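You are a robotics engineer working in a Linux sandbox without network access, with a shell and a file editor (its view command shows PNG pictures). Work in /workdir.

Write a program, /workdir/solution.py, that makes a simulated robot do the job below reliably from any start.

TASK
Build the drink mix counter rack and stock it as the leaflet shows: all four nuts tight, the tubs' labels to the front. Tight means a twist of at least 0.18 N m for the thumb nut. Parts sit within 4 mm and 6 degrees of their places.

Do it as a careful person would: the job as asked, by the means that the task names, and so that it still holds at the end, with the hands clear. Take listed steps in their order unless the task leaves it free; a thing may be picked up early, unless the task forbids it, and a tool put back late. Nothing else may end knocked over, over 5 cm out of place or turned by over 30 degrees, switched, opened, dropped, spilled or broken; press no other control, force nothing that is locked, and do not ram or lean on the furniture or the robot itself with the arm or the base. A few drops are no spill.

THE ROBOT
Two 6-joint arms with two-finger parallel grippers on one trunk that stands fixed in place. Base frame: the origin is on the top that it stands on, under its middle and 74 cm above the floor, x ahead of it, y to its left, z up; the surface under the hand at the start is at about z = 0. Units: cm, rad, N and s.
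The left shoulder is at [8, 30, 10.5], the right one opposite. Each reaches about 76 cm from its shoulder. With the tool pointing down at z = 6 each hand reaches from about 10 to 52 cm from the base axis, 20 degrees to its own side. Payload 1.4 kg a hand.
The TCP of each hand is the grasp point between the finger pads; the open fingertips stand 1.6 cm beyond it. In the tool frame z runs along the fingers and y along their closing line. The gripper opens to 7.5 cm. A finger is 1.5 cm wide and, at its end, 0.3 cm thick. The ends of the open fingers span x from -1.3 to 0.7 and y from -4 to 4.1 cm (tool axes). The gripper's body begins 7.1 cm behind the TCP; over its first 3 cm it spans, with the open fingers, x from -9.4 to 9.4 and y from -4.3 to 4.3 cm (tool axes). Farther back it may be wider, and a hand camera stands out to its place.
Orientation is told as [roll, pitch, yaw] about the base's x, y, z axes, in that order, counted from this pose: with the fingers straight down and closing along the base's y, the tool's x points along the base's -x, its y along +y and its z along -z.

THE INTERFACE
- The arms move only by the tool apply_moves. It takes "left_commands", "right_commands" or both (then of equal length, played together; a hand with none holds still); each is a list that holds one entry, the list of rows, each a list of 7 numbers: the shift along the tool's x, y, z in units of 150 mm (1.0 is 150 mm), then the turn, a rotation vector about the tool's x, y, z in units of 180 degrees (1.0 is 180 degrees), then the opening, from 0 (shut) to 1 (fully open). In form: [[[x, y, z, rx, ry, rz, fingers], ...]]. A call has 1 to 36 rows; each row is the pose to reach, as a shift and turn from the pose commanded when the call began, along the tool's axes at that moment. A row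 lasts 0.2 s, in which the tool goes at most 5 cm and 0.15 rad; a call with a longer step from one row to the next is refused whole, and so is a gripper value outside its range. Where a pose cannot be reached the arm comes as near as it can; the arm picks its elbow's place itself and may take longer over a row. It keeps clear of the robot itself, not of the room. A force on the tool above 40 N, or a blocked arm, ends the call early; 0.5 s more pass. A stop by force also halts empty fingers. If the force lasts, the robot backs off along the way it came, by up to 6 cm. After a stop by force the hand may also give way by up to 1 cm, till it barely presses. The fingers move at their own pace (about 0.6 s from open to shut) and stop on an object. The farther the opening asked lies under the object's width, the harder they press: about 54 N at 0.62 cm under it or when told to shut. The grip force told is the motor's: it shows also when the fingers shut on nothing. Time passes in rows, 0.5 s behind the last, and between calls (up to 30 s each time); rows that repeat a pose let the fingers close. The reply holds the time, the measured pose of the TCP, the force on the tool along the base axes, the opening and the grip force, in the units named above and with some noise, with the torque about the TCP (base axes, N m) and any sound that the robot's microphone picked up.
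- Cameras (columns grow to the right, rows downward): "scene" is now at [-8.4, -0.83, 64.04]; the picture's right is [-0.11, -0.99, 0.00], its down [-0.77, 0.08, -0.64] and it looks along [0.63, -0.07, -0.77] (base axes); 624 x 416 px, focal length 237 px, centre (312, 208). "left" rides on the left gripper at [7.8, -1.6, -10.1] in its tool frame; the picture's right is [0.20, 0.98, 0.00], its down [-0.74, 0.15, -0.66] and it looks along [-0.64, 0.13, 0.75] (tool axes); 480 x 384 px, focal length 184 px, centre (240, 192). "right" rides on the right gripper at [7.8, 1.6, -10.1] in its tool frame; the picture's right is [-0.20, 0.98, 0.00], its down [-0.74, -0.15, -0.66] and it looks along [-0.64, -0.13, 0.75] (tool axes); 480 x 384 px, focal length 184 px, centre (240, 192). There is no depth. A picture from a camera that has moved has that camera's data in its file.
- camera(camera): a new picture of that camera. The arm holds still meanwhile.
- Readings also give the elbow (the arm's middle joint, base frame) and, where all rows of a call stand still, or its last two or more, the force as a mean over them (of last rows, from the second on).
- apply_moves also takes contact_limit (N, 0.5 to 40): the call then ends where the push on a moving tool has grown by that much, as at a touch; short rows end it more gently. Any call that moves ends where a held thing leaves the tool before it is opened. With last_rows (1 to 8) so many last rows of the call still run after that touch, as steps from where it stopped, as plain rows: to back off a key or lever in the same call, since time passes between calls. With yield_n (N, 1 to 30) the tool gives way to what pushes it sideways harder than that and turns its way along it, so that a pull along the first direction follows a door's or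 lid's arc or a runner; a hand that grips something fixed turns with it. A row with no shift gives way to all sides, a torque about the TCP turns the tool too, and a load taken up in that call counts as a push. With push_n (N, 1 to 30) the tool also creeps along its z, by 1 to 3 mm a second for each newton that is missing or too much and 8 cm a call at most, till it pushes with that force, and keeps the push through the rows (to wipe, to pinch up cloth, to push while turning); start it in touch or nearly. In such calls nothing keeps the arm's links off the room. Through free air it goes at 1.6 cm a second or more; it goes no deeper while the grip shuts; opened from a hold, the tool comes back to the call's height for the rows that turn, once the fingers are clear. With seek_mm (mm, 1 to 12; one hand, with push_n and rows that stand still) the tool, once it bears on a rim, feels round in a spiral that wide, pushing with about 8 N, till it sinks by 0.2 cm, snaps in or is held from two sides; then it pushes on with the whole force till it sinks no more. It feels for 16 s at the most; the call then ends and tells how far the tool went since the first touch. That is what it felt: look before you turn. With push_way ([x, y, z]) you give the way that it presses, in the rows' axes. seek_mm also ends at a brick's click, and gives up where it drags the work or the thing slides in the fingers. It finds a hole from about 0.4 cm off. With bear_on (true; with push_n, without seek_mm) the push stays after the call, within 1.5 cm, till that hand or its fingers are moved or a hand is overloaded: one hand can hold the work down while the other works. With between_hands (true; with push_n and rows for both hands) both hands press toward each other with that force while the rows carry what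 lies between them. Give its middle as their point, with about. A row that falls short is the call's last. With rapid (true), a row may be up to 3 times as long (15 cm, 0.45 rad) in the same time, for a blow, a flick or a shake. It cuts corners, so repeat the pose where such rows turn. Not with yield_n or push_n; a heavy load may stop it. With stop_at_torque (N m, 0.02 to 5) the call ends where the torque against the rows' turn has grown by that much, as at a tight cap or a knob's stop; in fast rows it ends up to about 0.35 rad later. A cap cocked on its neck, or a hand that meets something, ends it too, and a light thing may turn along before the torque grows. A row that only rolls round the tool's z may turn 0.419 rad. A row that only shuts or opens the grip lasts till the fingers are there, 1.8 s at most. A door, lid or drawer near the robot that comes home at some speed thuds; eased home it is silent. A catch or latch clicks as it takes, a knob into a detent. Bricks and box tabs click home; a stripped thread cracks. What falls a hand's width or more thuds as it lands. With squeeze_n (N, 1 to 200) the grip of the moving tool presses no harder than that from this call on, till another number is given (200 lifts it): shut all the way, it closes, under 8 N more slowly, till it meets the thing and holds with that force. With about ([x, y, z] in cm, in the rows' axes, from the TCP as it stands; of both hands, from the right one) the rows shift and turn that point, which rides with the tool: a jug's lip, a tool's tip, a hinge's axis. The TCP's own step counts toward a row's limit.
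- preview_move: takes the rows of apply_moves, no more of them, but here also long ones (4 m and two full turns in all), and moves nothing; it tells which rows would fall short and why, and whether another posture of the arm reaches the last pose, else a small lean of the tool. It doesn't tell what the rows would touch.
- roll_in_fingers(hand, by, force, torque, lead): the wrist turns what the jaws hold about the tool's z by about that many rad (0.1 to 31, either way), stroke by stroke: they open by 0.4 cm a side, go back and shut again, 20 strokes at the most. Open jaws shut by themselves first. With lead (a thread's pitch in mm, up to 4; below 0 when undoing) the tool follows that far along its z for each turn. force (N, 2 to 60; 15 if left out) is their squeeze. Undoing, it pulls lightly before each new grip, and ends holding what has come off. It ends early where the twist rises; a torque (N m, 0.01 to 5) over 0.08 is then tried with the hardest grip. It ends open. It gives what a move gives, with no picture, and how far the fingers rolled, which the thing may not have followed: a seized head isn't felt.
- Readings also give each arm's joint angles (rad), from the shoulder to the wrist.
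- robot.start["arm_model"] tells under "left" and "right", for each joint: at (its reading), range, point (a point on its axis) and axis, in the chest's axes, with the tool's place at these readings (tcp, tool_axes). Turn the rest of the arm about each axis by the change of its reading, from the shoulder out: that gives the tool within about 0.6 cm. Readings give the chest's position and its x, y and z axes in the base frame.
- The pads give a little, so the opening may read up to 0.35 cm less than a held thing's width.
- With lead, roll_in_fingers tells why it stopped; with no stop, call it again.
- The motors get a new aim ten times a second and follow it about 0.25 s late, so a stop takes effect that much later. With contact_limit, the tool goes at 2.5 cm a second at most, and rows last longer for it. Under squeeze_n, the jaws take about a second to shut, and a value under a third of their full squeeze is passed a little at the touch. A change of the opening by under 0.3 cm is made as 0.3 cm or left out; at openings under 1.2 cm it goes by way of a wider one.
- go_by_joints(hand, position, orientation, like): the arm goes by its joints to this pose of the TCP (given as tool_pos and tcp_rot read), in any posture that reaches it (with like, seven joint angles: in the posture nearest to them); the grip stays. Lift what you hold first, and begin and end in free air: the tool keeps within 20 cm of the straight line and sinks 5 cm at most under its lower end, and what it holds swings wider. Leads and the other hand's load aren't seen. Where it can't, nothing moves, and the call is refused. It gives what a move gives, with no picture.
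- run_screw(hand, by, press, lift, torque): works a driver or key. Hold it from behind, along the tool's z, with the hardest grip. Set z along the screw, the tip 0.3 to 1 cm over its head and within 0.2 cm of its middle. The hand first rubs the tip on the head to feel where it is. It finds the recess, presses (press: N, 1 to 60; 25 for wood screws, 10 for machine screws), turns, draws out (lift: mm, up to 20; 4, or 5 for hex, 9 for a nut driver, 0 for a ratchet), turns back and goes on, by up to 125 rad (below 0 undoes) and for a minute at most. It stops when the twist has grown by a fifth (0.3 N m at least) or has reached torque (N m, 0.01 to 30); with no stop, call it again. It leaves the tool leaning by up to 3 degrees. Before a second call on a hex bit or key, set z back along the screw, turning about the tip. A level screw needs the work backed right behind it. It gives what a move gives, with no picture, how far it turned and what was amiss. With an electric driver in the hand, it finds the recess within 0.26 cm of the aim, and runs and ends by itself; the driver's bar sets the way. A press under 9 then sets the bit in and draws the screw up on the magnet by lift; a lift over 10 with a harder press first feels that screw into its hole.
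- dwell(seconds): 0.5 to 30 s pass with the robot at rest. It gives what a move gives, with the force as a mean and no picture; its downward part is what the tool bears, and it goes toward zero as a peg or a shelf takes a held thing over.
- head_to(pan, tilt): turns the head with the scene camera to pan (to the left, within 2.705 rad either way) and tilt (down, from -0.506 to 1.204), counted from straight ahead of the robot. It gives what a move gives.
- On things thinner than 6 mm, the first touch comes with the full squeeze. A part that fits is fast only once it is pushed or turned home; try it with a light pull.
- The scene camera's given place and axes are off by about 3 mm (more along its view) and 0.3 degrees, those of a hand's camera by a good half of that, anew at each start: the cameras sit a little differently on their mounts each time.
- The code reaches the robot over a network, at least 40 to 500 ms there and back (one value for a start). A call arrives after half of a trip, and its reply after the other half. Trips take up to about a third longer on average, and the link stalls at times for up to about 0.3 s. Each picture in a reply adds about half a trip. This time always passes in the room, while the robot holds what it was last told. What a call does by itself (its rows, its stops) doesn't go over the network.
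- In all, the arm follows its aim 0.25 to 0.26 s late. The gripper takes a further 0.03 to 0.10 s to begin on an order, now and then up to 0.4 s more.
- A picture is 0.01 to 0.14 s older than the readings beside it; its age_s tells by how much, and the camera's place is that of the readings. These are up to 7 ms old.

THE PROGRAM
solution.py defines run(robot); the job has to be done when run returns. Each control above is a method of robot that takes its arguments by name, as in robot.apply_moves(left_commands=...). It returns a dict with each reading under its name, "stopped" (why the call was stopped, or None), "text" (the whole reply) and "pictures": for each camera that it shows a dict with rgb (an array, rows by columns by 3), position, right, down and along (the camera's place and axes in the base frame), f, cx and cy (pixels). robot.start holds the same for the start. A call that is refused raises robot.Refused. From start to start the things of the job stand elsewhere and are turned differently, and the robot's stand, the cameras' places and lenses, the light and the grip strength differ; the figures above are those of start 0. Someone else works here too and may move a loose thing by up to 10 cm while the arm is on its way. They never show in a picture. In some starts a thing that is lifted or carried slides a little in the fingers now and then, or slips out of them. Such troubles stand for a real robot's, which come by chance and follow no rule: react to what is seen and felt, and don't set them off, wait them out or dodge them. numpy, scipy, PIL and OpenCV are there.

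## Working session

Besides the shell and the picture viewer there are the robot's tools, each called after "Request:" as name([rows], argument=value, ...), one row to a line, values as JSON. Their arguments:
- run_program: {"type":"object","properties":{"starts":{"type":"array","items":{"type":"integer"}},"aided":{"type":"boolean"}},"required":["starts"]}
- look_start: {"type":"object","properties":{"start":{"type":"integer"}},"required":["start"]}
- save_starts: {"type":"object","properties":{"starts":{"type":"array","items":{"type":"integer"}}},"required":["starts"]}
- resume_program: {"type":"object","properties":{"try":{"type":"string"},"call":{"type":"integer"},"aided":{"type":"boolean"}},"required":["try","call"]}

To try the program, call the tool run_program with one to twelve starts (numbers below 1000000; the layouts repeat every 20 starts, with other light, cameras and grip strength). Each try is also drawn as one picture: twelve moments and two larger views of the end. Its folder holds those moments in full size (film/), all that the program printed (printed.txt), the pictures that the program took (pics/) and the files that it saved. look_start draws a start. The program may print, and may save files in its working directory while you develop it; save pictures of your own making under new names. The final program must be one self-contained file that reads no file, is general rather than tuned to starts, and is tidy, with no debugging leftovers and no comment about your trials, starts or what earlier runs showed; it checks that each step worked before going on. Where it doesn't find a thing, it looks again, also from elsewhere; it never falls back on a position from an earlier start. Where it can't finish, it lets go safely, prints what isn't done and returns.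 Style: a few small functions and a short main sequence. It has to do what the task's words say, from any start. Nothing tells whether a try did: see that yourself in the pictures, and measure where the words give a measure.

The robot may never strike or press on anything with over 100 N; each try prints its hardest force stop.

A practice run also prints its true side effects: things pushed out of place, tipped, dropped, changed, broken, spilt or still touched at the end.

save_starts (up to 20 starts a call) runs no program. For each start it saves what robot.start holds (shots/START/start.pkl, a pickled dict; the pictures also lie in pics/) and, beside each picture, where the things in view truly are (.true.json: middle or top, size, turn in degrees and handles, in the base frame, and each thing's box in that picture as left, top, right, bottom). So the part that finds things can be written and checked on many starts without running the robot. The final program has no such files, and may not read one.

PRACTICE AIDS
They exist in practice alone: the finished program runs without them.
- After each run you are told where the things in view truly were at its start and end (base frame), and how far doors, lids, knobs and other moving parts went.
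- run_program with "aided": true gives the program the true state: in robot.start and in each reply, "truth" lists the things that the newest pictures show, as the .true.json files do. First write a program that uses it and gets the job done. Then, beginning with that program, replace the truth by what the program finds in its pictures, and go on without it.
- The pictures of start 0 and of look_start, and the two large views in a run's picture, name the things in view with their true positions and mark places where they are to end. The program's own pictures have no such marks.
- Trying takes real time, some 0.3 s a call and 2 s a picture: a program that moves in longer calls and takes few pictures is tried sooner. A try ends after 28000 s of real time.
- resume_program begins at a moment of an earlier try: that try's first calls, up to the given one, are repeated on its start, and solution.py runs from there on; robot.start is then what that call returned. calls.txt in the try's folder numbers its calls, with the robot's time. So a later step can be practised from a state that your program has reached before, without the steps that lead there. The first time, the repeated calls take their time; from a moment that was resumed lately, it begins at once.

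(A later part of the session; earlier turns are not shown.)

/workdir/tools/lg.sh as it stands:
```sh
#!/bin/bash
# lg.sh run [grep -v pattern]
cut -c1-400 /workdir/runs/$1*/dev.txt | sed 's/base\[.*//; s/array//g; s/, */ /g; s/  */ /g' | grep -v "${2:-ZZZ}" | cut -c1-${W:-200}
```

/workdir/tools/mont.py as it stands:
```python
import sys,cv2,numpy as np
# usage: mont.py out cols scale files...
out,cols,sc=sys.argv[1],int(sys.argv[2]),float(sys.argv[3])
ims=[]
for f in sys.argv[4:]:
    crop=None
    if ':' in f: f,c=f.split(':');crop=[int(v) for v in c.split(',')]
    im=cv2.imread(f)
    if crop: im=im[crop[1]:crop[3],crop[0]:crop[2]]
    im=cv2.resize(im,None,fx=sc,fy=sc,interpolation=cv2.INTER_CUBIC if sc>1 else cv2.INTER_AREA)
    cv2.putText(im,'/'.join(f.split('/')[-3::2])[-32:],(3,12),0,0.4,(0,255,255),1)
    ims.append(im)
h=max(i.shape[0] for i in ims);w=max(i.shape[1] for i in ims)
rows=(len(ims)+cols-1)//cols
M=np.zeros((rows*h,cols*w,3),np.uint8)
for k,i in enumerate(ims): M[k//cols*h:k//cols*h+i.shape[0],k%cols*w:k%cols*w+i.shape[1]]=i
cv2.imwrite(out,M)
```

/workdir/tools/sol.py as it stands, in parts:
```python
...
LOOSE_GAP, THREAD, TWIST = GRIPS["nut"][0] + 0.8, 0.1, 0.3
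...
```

```bash
cd /workdir
grep -l "left the tool" runs/*/dev.txt; grep -B4 "CALL.*left the tool" runs/03[78]*/dev.txt | cut -c6-170 | sed 's/base\[.*//'; for r in runs/03[78]*; do echo $r; grep -E "\] (enter|   down)" $r/dev.txt | sed 's/[][]/ /g' | awk '/enter/{split($5,a,"@"); k=a[1]; if(k=="lemon"||k=="orange")k="tub"; printf " %s:",k} /down/{printf "%s,",$6}'; echo; done
```

```text
runs/010_start100/dev.txt
runs/036_start100/dev.txt
runs/037_start105/dev.txt
runs/038_start100/dev.txt
037_start105/dev.txt-[59 180s]   o24 left d0.10,0.22 fit 254/254 nut:53:0.94 nut[ 0.41 -0.08 -0.03] y66 t0.0/0 
037_start105/dev.txt-[61 181s]   o25 left d0.03,0.07 fit 227/227 nut:53:0.94 nut[ 0.41 -0.08 -0.02] y66 t0.0/0 
037_start105/dev.txt-[70 190s]   o26 left d0.03,0.05 fit 249/249 nut:28:0.86 nut[ 0.39 -0.04  0.05] y67 t0.2/0 
037_start105/dev.txt-[70 190s] carry_over left nut@[ 9.39 -0.64  2.3 ]
037_start105/dev.txt:[71 196s]   CALL apply_moves {} stopped in row 27 (left hand): the held thing left the tool; the commanded pose is now the measured one [1.5, 1.

038_start100/dev.txt-[59 175s] move_on_table nut@[18.22  2.42  0.01] right
038_start100/dev.txt-[59 175s] close_in right nut@[18.22  2.42  0.01]
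038_start100/dev.txt-[62 183s]   o22 right d0.02,0.04 fit 547/616 base:69:0.35 nut:52:0.94 nut[ 0.22  0.12 -0.04] y-19 t0.0/0 
038_start100/dev.txt-[64 185s]   o23 right d0.05,0.10 fit 426/444 nut:53:0.94 nut[ 0.22  0.12 -0.04] y-19 t0.0/0 
038_start100/dev.txt:[70 194s]   CALL apply_moves {} stopped in row 4 (right hand): the held thing left the tool; the commanded pose is now the measured one [-0.7, -
runs/037_start105
 frame:0.2,0.2,0.21,0.2,0.24,0.19,0.2,0.22,
runs/037_start106
 frame:-0.01,-1.18, frame:-0.98, shelf:-0.13,-0.65, shelf:-1.04, shelf:-0.83, shelf:-0.95, sign:-0.86, sign:-0.88,
runs/037_start110
 frame:-0.87, frame:-0.97, shelf:-0.82, shelf:-0.85, shelf:0.01,-0.72, shelf:0.02,-0.82,
runs/037_start112
 frame:-1.13, frame:0.,-0.79, shelf:-0.77, shelf:-0.73, shelf:-0.74, shelf:-0.84, sign:-0.82, sign:-0.94,
runs/038_start100
 frame:-1.37, frame:-1.2, shelf:-0.11,-0.62, shelf:-0.83, shelf:-0.98, shelf:-0.98, nut:-0.85, nut:-0.83, nut:-0.34, nut:-0.38, sign:0.,-0.98, sign:-1.18, sign:-0.84, sign:-0.86, tub:-0.94, tub:-0.75, tub:-0.91, tub:-0.42, tub:-0.77, tub:-0.69,
runs/038_start105

runs/038_start110
 frame:-1.03, frame:-1.16, shelf:-0.56, shelf:-0.66,
runs/038_start112
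 frame:-1.1, frame:-1.3, shelf:-0.82, shelf:-0.58, shelf:-0.7, shelf:-0.08,-0.82, nut:-0.77, nut:-0.3,-0.83, nut:-0.24,-0.83, nut:-0.82, sign:-0.68, sign:-0.4, tub:-1.09, tub:-0.86, tub:-0.95, tub:-0.93, tub:-1.09, tub:-0.8, tub:-0.7, tub:-0.66,
```

```bash
cd /workdir && W=190 tools/lg.sh 038_start100 | awk -F'[][ ]' '($2>=712 && $2<=740) || ($2>=850 && $2<=900)' | grep -v "CALL\|TEXT\|carry_over\|enter\|search\|->"
```

```text
[713 1558s] hover [ 0.03 -0.03 0.55] [ 0.09 0.08 0.32 0.3 -1.19 -0.19]
[715 1559s] o194 right d0.01 0.03 fit 527/581 sign:78:0.88 sign[ 0.5 0.45 -0.06] y1 t0.2/0 
[716 1559s] o195 left d0.03 0.09 fit 435/435 sign:35:0.89 sign[ 0.55 0.42 -0.05] y1 t0.1/0 
[716 1559s] down [ 0.27 0.08 -1.18] [-0.19 0.23 -0.63 -0.06 2.89 0.19]
[718 1562s] o196 right d0.01 0.04 fit 579/614 sign:111:0.87 sign[ 0.47 0.4 -0.07] y1 t0.8/1 
[719 1562s] o197 left d0.02 0.07 fit 433/433 sign:37:0.86 sign[ 0.5 0.39 -0.06] y1 t0.9/1 
[719 1562s] step [-0.26 0.23 -0.24 0.8 0.78 0.07]
[721 1565s] o198 right d0.01 0.03 fit 543/579 sign:78:0.83 sign[ 0.51 0.44 -0.03] y1 t4.3/4 
[722 1565s] o199 left d0.02 0.08 fit 423/423 sign:36:0.92 sign[ 0.52 0.43 -0.09] y1 t4.3/4 
[722 1565s] step [ 0.11 0.26 -0.12 0.69 0.03 -0.01]
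[724 1568s] o200 right d0.00 0.02 fit 540/576 sign:76:0.89 sign[0.53 0.39 0. ] y1 t4.9/5 
[725 1568s] o201 left d0.02 0.09 fit 419/419 sign:34:0.94 sign[ 0.54 0.41 -0.01] y0 t4.9/5 
[725 1568s] step [ 0.07 0.24 -0.09 0.25 -0.34 -0.05]
[727 1570s] o202 right d0.00 0.02 fit 572/605 sign:108:0.96 sign[ 0.56 0.5 -0.05] y1 t1.0/1 
[728 1570s] o203 left d0.01 0.05 fit 400/400 sign:30:0.90 sign[ 0.56 0.46 -0.06] y1 t0.8/1 
[728 1570s] step [-0.08 0.29 0.25 0.76 -0.43 0.21]
[728 1570s] let_go left sign@[28.21 -1.15 16.34] base@[19.97 -1.5 0.05]
[731 1575s] o204 right d0.01 0.02 fit 593/626 sign:129:0.96 sign[0.51 0.3 0.01] y1 t0.3/0 
[731 1575s] end [-0.32 0.21 -0.13 0.23 -0.15 -0.02] True
[731 1575s] TROUBLE fit_sign a sign does not sit right
[731 1575s] recover
[731 1575s] fit_sign
[732 1582s] close_in left sign@[28.13 -1.21 16.41]
[735 1586s] o205 left d0.01 0.03 fit 794/794 sign:117:0.72 sign[0.39 0.22 0.02] y1 t0.8/0 
[737 1588s] o206 left d0.03 0.08 fit 765/765 sign:101:0.80 sign[0.39 0.23 0.03] y1 t0.6/0 
[851 1769s] o244 right d0.02 0.06 fit 128/128 tub:64:0.72 tub[ 0.7 -0.02 -0.01] y-3 t0.0/0 
[851 1769s] plan 3.2213419246673585 right [np.int64(1)]
[851 1769s] plan 3.2213419246673585 right [np.int64(1)]
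[851 1769s] close_in right lemon tub@[ 40.2 -45.82 -0.01]
[854 1775s] o245 right d0.02 0.05 fit 64/83 tub:64:0.58 tub[ 0.68 -0.01 -0.01] y-1 t0.0/0 
[856 1778s] o246 right d0.03 0.06 fit 63/63 tub:63:0.65 tub[ 0.67 -0.02 -0. ] y-0 t0.0/0 
[863 1786s] o247 right d0.00 0.00 fit 0/46 tub:46:0.54 tub[0.51 0.01 0.01] y-2 t0.4/0 
[863 1786s] TROUBLE stock a lemon tub does not show in the fingers
[863 1786s] recover
[863 1786s] move_on_table lemon tub@[ 40.33 -45.68 2.31] right
[864 1786s] o248 right d0.00 0.00 fit 46/46 tub:46:0.59 tub[ 0.53 -0.1 -0.05] y-2 t1.2/0 
[866 1789s] o249 right d0.00 0.00 fit 46/46 tub:46:0.63 tub[ 0.51 -0.17 -0.05] y-2 t0.7/0 
[868 1792s] let_go right lemon tub@[ 40.07 -46. -0.05]
[871 1796s] o250 right d0.02 0.04 fit 80/80 tub:64:0.67 tub[ 0.57 -0.11 -0. ] y-2 t0.0/0 
[871 1796s] stock upper -1
[871 1796s] plan 3.215433793067932 right [np.int64(0)]
[871 1796s] plan 3.215433793067932 right [np.int64(0)]
[871 1796s] plan 3.215433793067932 right [np.int64(0)]
[871 1796s] close_in right lemon tub@[ 40.17 -45.91 -0. ]
[874 1799s] o251 right d0.02 0.04 fit 64/82 tub:64:0.67 tub[ 0.57 -0.08 -0.01] y-2 t0.0/0 
[876 1801s] o252 right d0.01 0.03 fit 64/64 tub:64:0.72 tub[ 0.57 -0.09 -0.01] y-1 t0.0/0 
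[884 1811s] o253 right d0.00 0.00 fit 44/44 tub:44:0.66 tub[ 0.54 -0.05 0.02] y-2 t0.1/0 
[887 1824s] o254 right d0.03 0.08 fit 285/318 tub:33:0.36 tub[0.32 0.24 0.1 ] y-2 t1.0/1 
[887 1824s] TROUBLE stock a lemon tub does not show in the fingers
[887 1824s] recover
[888 1827s] move_on_table lemon tub@[22.94 3.68 18.32] right
[889 1827s] o255 right d0.03 0.09 fit 251/294 tub:43:0.53 tub[0.31 0.25 0.06] y-1 t0.9/1 
[889 1827s] TROUBLE stock a lemon tub does not show in the fingers
[889 1827s] recover
[890 1829s] move_on_table lemon tub@[23.02 3.77 21.41] right
[891 1829s] o256 right d0.01 0.03 fit 215/255 tub:40:0.35 tub[0.36 0.34 0.03] y-2 t0.9/1 
[891 1829s] TROUBLE stock a lemon tub does not show in the fingers
[891 1829s] recover
[891 1829s] move_on_table lemon tub@[23.06 3.8 21.43] right
[892 1829s] o257 right d0.01 0.01 fit 213/252 tub:39:0.38 tub[0.37 0.34 0.03] y-2 t0.9/1 
[892 1829s] TROUBLE stock a lemon tub does not show in the fingers
[892 1829s] recover
[892 1829s] move_on_table lemon tub@[23.07 3.8 21.43] right
[893 1829s] o258 right d0.01 0.01 fit 257/257 tub:43:0.58 tub[0.33 0.11 0.14] y-4 t1.0/1 
[896 1839s] o259 right d0.02 0.03 fit 332/644 base:107:0.41 frame:140:0.47 sign:48:0.23 tub:44:0.66 tub[ 0.44 -0. 0.04] y-4 t0.3/1 
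[898 1843s] let_go right lemon tub@[ 39.95 -15.83 0.09]
```

```bash
cd /workdir && python3 tools/mont.py /tmp/v.png 3 0.9 runs/038_start100/o247.jpg:250,150,710,600 runs/038_start100/o254.jpg:250,150,710,600 runs/038_start100/o256.jpg:250,150,710,600 runs/038_start100/o245.jpg:250,100,710,550 runs/038_start100/o204.jpg:250,100,710,550 runs/038_start100/o146.jpg:250,100,710,550; awk -F'[][ ]' '$2>=63 && $2<=71' runs/038_start100/moves.txt | sed 's/, */ /g; s/  */ /g' | cut -c1-170;  awk -F'[][ ]' '$2>=62 && $2<=72' runs/037_start105/moves.txt | sed 's/, */ /g; s/  */ /g' | cut -c1-170; grep -A3 "move_on_table nut" runs/038_start105/dev.txt | cut -c1-100 | grep move_on
```

```text
[63 185s] r n4 at[18.39 2.39 4.54] tilt0.4 cmd-meas[-0.22 -0.07 -0.44] dq[ 0.3 0.7 0.1 0. -0.2 0.1] F[0.5 1.3 1.4] T[0.01 0.02 -0.04] gap3.76 
[65 188s] r n7 at[18.42 2.22 1.78] tilt0.9 cmd-meas[-0.2 0.06 -0.25] dq[ 0. 0.2 0.4 -0.5 -0.3 0.2] F[0.5 -1.0 0.7] T[-0.02 0.02 0.01] gap3.76 
[66 189s] r n1 at[18.07 2.45 1.8 ] tilt0.3 cmd-meas[-0.21 0.08 0.32] dq[-0.1 -0.6 0.2 -0.1 -0.7 -0.4] F[0.7 1.1 -0.8] T[-0.04 -0.04 0.0] gap3.76 
[67 190s] r n1 at[17.95 2.32 1.92] tilt0.6 cmd-meas[0.27 0.25 0.47] dq[-0.3 -0.6 -0.2 -0.3 -0.5 -0.3] F[-0.9 0.2 -1.0] T[0.02 -0.05 0.04] gap3.76 
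[68 191s] r n1 at[18.45 2.51 1.98] tilt0.4 cmd-meas[-0.11 -0.15 0.14] dq[ 0.1 -0.5 0.4 0.1 -0.2 0. ] F[0.8 0.6 0.6] T[-0.03 0.01 -0.01] gap3.76 
[69 192s] r n1 at[18.49 2.47 2.02] tilt0.3 cmd-meas[ 0.09 -0. 0.14] dq[-0.4 -0.5 0.4 -0.5 -0.5 -0.3] F[0.6 1.4 0.3] T[-0.01 -0.01 -0.01] gap2.32 200 
[70 194s] r n4 at[18.41 2.38 4.42] tilt0.2 cmd-meas[0.14 0.14 0.55] dq[-0.4 -0.7 -0.2 0. -0.4 -0.3] F[-0.7 -1.7 -1.4] T[0.04 0.01 -0.01] gap0.0 STOP
[71 194s] r n1 at[18.41 2.41 4.41] tilt0.2 cmd-meas[-0.03 -0.02 0.01] dq[ 0. -0.1 0. 0. 0.1 0. ] F[0.4 0.2 0.3] T[0.0 -0.01 -0.02] gap1.01 200 
[62 182s] l n1 at[ 9.2 -0.75 4.18] tilt0.2 cmd-meas[-0.01 0.2 -0.4 ] dq[-0. 0.5 0.3 -0. 0.3 0.1] F[1.0 -0.7 0.8] T[-0.02 0.01 -0.03] gap3.7 
[63 184s] l n7 at[ 9.22 -0.62 1.91] tilt0.0 cmd-meas[ 0.18 0.1 -0.32] dq[ 0. 0.5 0.1 -0.1 0.3 0.2] F[-0.1 1.0 0.9] T[0.03 0.01 0.0] gap3.7 
[64 185s] l n1 at[ 9.38 -0.59 1.87] tilt0.3 cmd-meas[ 0.24 -0.12 0. ] dq[-0. 0.3 -0.4 0.2 0.3 0. ] F[0.3 1.1 0.0] T[0.02 0.03 -0.05] gap3.7 
[65 186s] l n1 at[ 9.52 -0.91 2.11] tilt0.5 cmd-meas[-0.09 -0.11 0.23] dq[ 0.1 -0.4 -0.1 -0. 0.2 -0.3] F[0.9 -1.6 -0.7] T[-0.01 0.01 0.0] gap3.7 
[66 186s] l n1 at[ 9.18 -0.44 1.88] tilt0.5 cmd-meas[-0.23 0.12 -0.26] dq[ 0.3 0.5 -0. 0.2 0.1 0.2] F[0.4 -0.2 3.1] T[-0.01 -0.04 0.01] gap3.7 
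[67 187s] l n1 at[ 9.39 -0.72 1.92] tilt0.2 cmd-meas[-0.13 -0.21 -0.04] dq[ 0.4 0.3 -0.3 -0.1 0.1 0.2] F[0.0 3.1 0.0] T[-0.02 0.04 -0.06] gap3.7 
[68 188s] l n1 at[ 9.41 -0.76 1.93] tilt0.3 cmd-meas[ 0.01 -0.21 -0.1 ] dq[ 0.2 0.5 -0.4 -0.1 0.3 0.2] F[0.0 1.8 0.4] T[0.01 0.03 0.0] gap2.44 200 
[69 190s] l n4 at[ 9.39 -0.61 4.24] tilt0.4 cmd-meas[ 0.17 -0.24 0.54] dq[ 0. -0.6 -0.6 0.3 0.2 -0.2] F[1.3 -0.4 -2.1] T[-0.07 0.01 0.01] gap2.44 
[71 196s] l n28 at[24.15 30.83 5.48] tilt1.1 cmd-meas[-0.27 0.19 -0.85] dq[ 0.3 1. 1.3 -1.4 0.9 0.3] F[1.5 1.9 1.3] T[-0.02 0.03 -0.01] gap0.0 STOP
[72 197s] l n1 at[24.15 30.84 5.49] tilt1.1 cmd-meas[ 0. 0.04 -0.01] dq[ 0. 0. 0. -0. 0. 0.] F[0.0 0.2 0.9] T[0.03 -0.01 0.01] gap1.0 200 
[42 138s] move_on_table nut@[ 9.31 -0.72  0.01] left
[65 184s] move_on_table nut@[7.41 4.85 0.02] right
[88 230s] move_on_table nut@[11.57 10.53  0.  ] right
```

View /tmp/v.png

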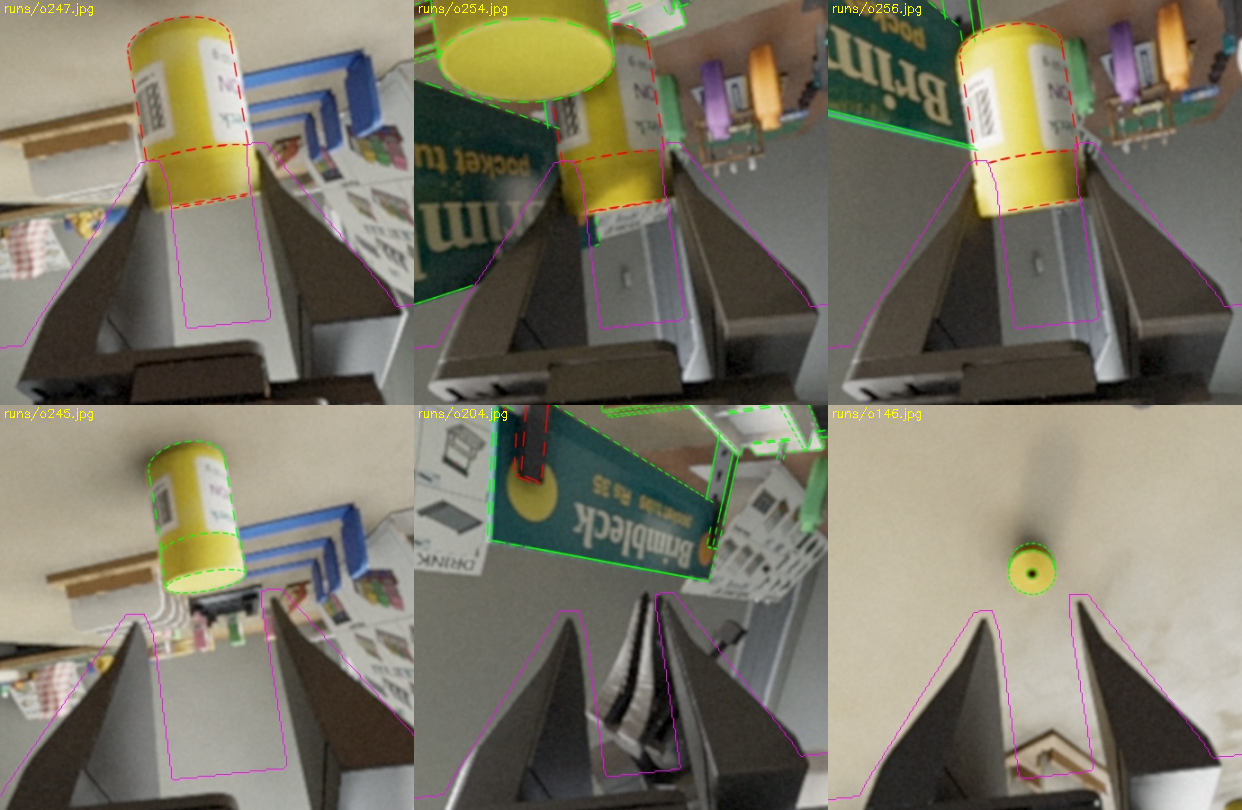

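```bash
cd /workdir && W=150 tools/lg.sh 038_start105 | grep -v "  o[0-9]* \|carry_over\|let_go\|search\|calibrate" | tail -42;  W=400 tools/lg.sh 038_start100 | grep -A1 "^\[525" | cut -c1-400; W=150 tools/lg.sh 038_start110 | grep -v "  o[0-9]* \|carry_over\|let_go\|search\|calibrate\|-> True" | head -40
```

```text
[114 290s] -> False
[120 297s] close_in right base@[ 26.67 -13.44 -0.01]
[123 303s] o36 right d0.05 0.21 fit 734/734 base:139:0.87 
[125 305s] o37 right d0.04 0.20 fit 577/577 base:128:0.84 
[153 345s] o38 right d0.04 0.10 fit 327/342 base:121:0.91 
[153 345s] drag base@[ 24.16 -12.35 0.02]
[155 355s] close_in left base@[ 24.16 -12.35 0.02]
[158 358s] o39 left d0.03 0.06 fit 519/539 base:164:0.74 
[160 360s] o40 left d0.07 0.19 fit 430/430 base:144:0.78 
[167 367s] close_in right base@[ 24.14 -12.39 0.03]
[171 379s] o41 right d0.05 0.13 fit 260/260 base:210:0.85 
[173 380s] o42 right d0.04 0.11 fit 199/199 base:155:0.85 
[187 398s] o43 right d0.02 0.17 fit 401/401 base:167:0.90 
[187 398s] drag base@[ 22.91 -10.98 0.03]
[187 398s] TROUBLE set_base the hands cannot slide the base on
[187 398s] recover
[187 398s] choose_site base@[ 22.91 -10.98 0.03]
[187 398s] -> [16.5 0. -1.57]
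[187 398s] drag base@[ 22.91 -10.98 0.03]
[187 398s] TROUBLE set_base the hands cannot slide the base on
[187 398s] recover
[187 398s] choose_site base@[ 22.91 -10.98 0.03]
[187 398s] -> [16.5 0. -1.57]
[187 398s] drag base@[ 22.91 -10.98 0.03]
[187 398s] TROUBLE set_base the hands cannot slide the base on
[187 398s] recover
[187 398s] choose_site base@[ 22.91 -10.98 0.03]
[187 398s] -> [16.5 0. -1.57]
[187 398s] drag base@[ 22.91 -10.98 0.03]
[187 398s] TROUBLE set_base the hands cannot slide the base on
[187 398s] recover
[187 398s] choose_site base@[ 22.91 -10.98 0.03]
[187 398s] -> [16.5 0. -1.57]
[187 398s] drag base@[ 22.91 -10.98 0.03]
[187 398s] TROUBLE set_base the hands cannot slide the base on
[187 398s] recover
[187 398s] choose_site base@[ 22.91 -10.98 0.03]
[187 398s] -> [16.5 0. -1.57]
[187 398s] drag base@[ 22.91 -10.98 0.03]
[187 398s] TROUBLE set_base the hands cannot slide the base on
[187 398s] FAILED set_base ()
[187 398s] CHECKPOINT fail
[525 1137s] CALL apply_moves {} None [-0.8 -0.4 0.2] [0.03 0.05 -0.03] 3.8 {}
[525 1137s] TEXT right hand out of reach approached as far as the arm can: row 4 (row 4: the arm would meet the robot's body; short by 0.4 cm and 0.0 rad)
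[525 1137s] TROUBLE fit_nut the right hand was stopped: out of reach
[525 1137s] recover
[526 1139s] fit_nut 1 upper
[6 17s] o1 scene d0.00 0.00 fit 0/1 
[6 17s] -> False
[8 26s] o2 scene d0.38 0.35 fit 1841/1841 
[8 26s] -> False
[10 28s] o3 scene d0.07 0.05 fit 1818/1818 
[10 28s] -> False
[14 38s] o4 left d0.81 3.19 fit 1038/1038 
[16 44s] o5 left d0.58 1.45 fit 1190/1190 
[18 48s] o6 left d0.19 0.26 fit 1127/1127 
[20 56s] o7 left d0.25 0.33 fit 728/728 
[22 63s] o8 left d0.12 0.27 fit 682/682 
[24 70s] o9 left d0.14 0.43 fit 755/755 
[27 80s] o10 left d0.05 0.24 fit 620/620 
[32 98s] o11 right d1.01 3.27 fit 1129/1129 
[34 103s] o12 right d0.41 0.27 fit 1033/1033 
[36 108s] o13 right d0.24 0.42 fit 983/1005 
[38 116s] o14 right d0.15 0.66 fit 387/387 
[40 123s] o15 right d0.12 0.12 fit 719/719 
[42 129s] o16 right d0.08 0.15 fit 259/259 
[44 134s] o17 right d0.09 0.21 fit 957/957 
[44 134s] sweep
[48 149s] o18 left d0.07 0.37 fit 1347/1347 
[48 149s] -> False
[50 154s] o19 left d0.04 0.34 fit 660/740 sign:80:0.54 
[50 154s] look_at nut@[16.55 42.35 -0. ]
[52 160s] o20 left d0.07 0.07 fit 713/713 nut:57:0.93 nut[-0.25 0.25 -0.04] y76 t0.0/0 
[52 160s] CHECKPOINT look
[52 160s] choose_site base@[25.15 13.99 -0.02]
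[52 160s] -> [19.5 3. -1.57]
[52 160s] move_on_table shelf@[19.71 -5.9 0.01] left
[52 160s] close_in left shelf@[19.71 -5.9 0.01]
[55 170s] o21 left d0.11 0.13 fit 765/765 shelf:147:0.93 shelf[-0. 0.09 0.02] y-0 t0.0/0 
[57 172s] o22 left d0.05 0.08 fit 604/604 shelf:146:0.92 shelf[-0. 0.1 0.02] y-0 t0.0/0 
[64 181s] o23 left d0.05 0.09 fit 586/586 shelf:88:0.86 shelf[-0.06 0.15 -0.02] y0 t1.3/1 
[67 192s] o24 left d0.01 0.06 fit 226/226 shelf:89:0.92 shelf[-0.4 0.3 0.07] y1 t1.4/2 
[72 198s] o25 left d0.04 0.06 fit 297/297 shelf:147:0.95 shelf[-0.33 0.17 0.02] y1 t0.0/0 
[72 198s] drag base@[25.17 13.97 -0.02]
[72 198s] close_in left base@[25.17 13.97 -0.02]
[75 205s] o26 left d0.06 0.25 fit 334/334 base:217:0.69 
[77 207s] o27 left d0.05 0.14 fit 250/250 base:168:0.65 
```

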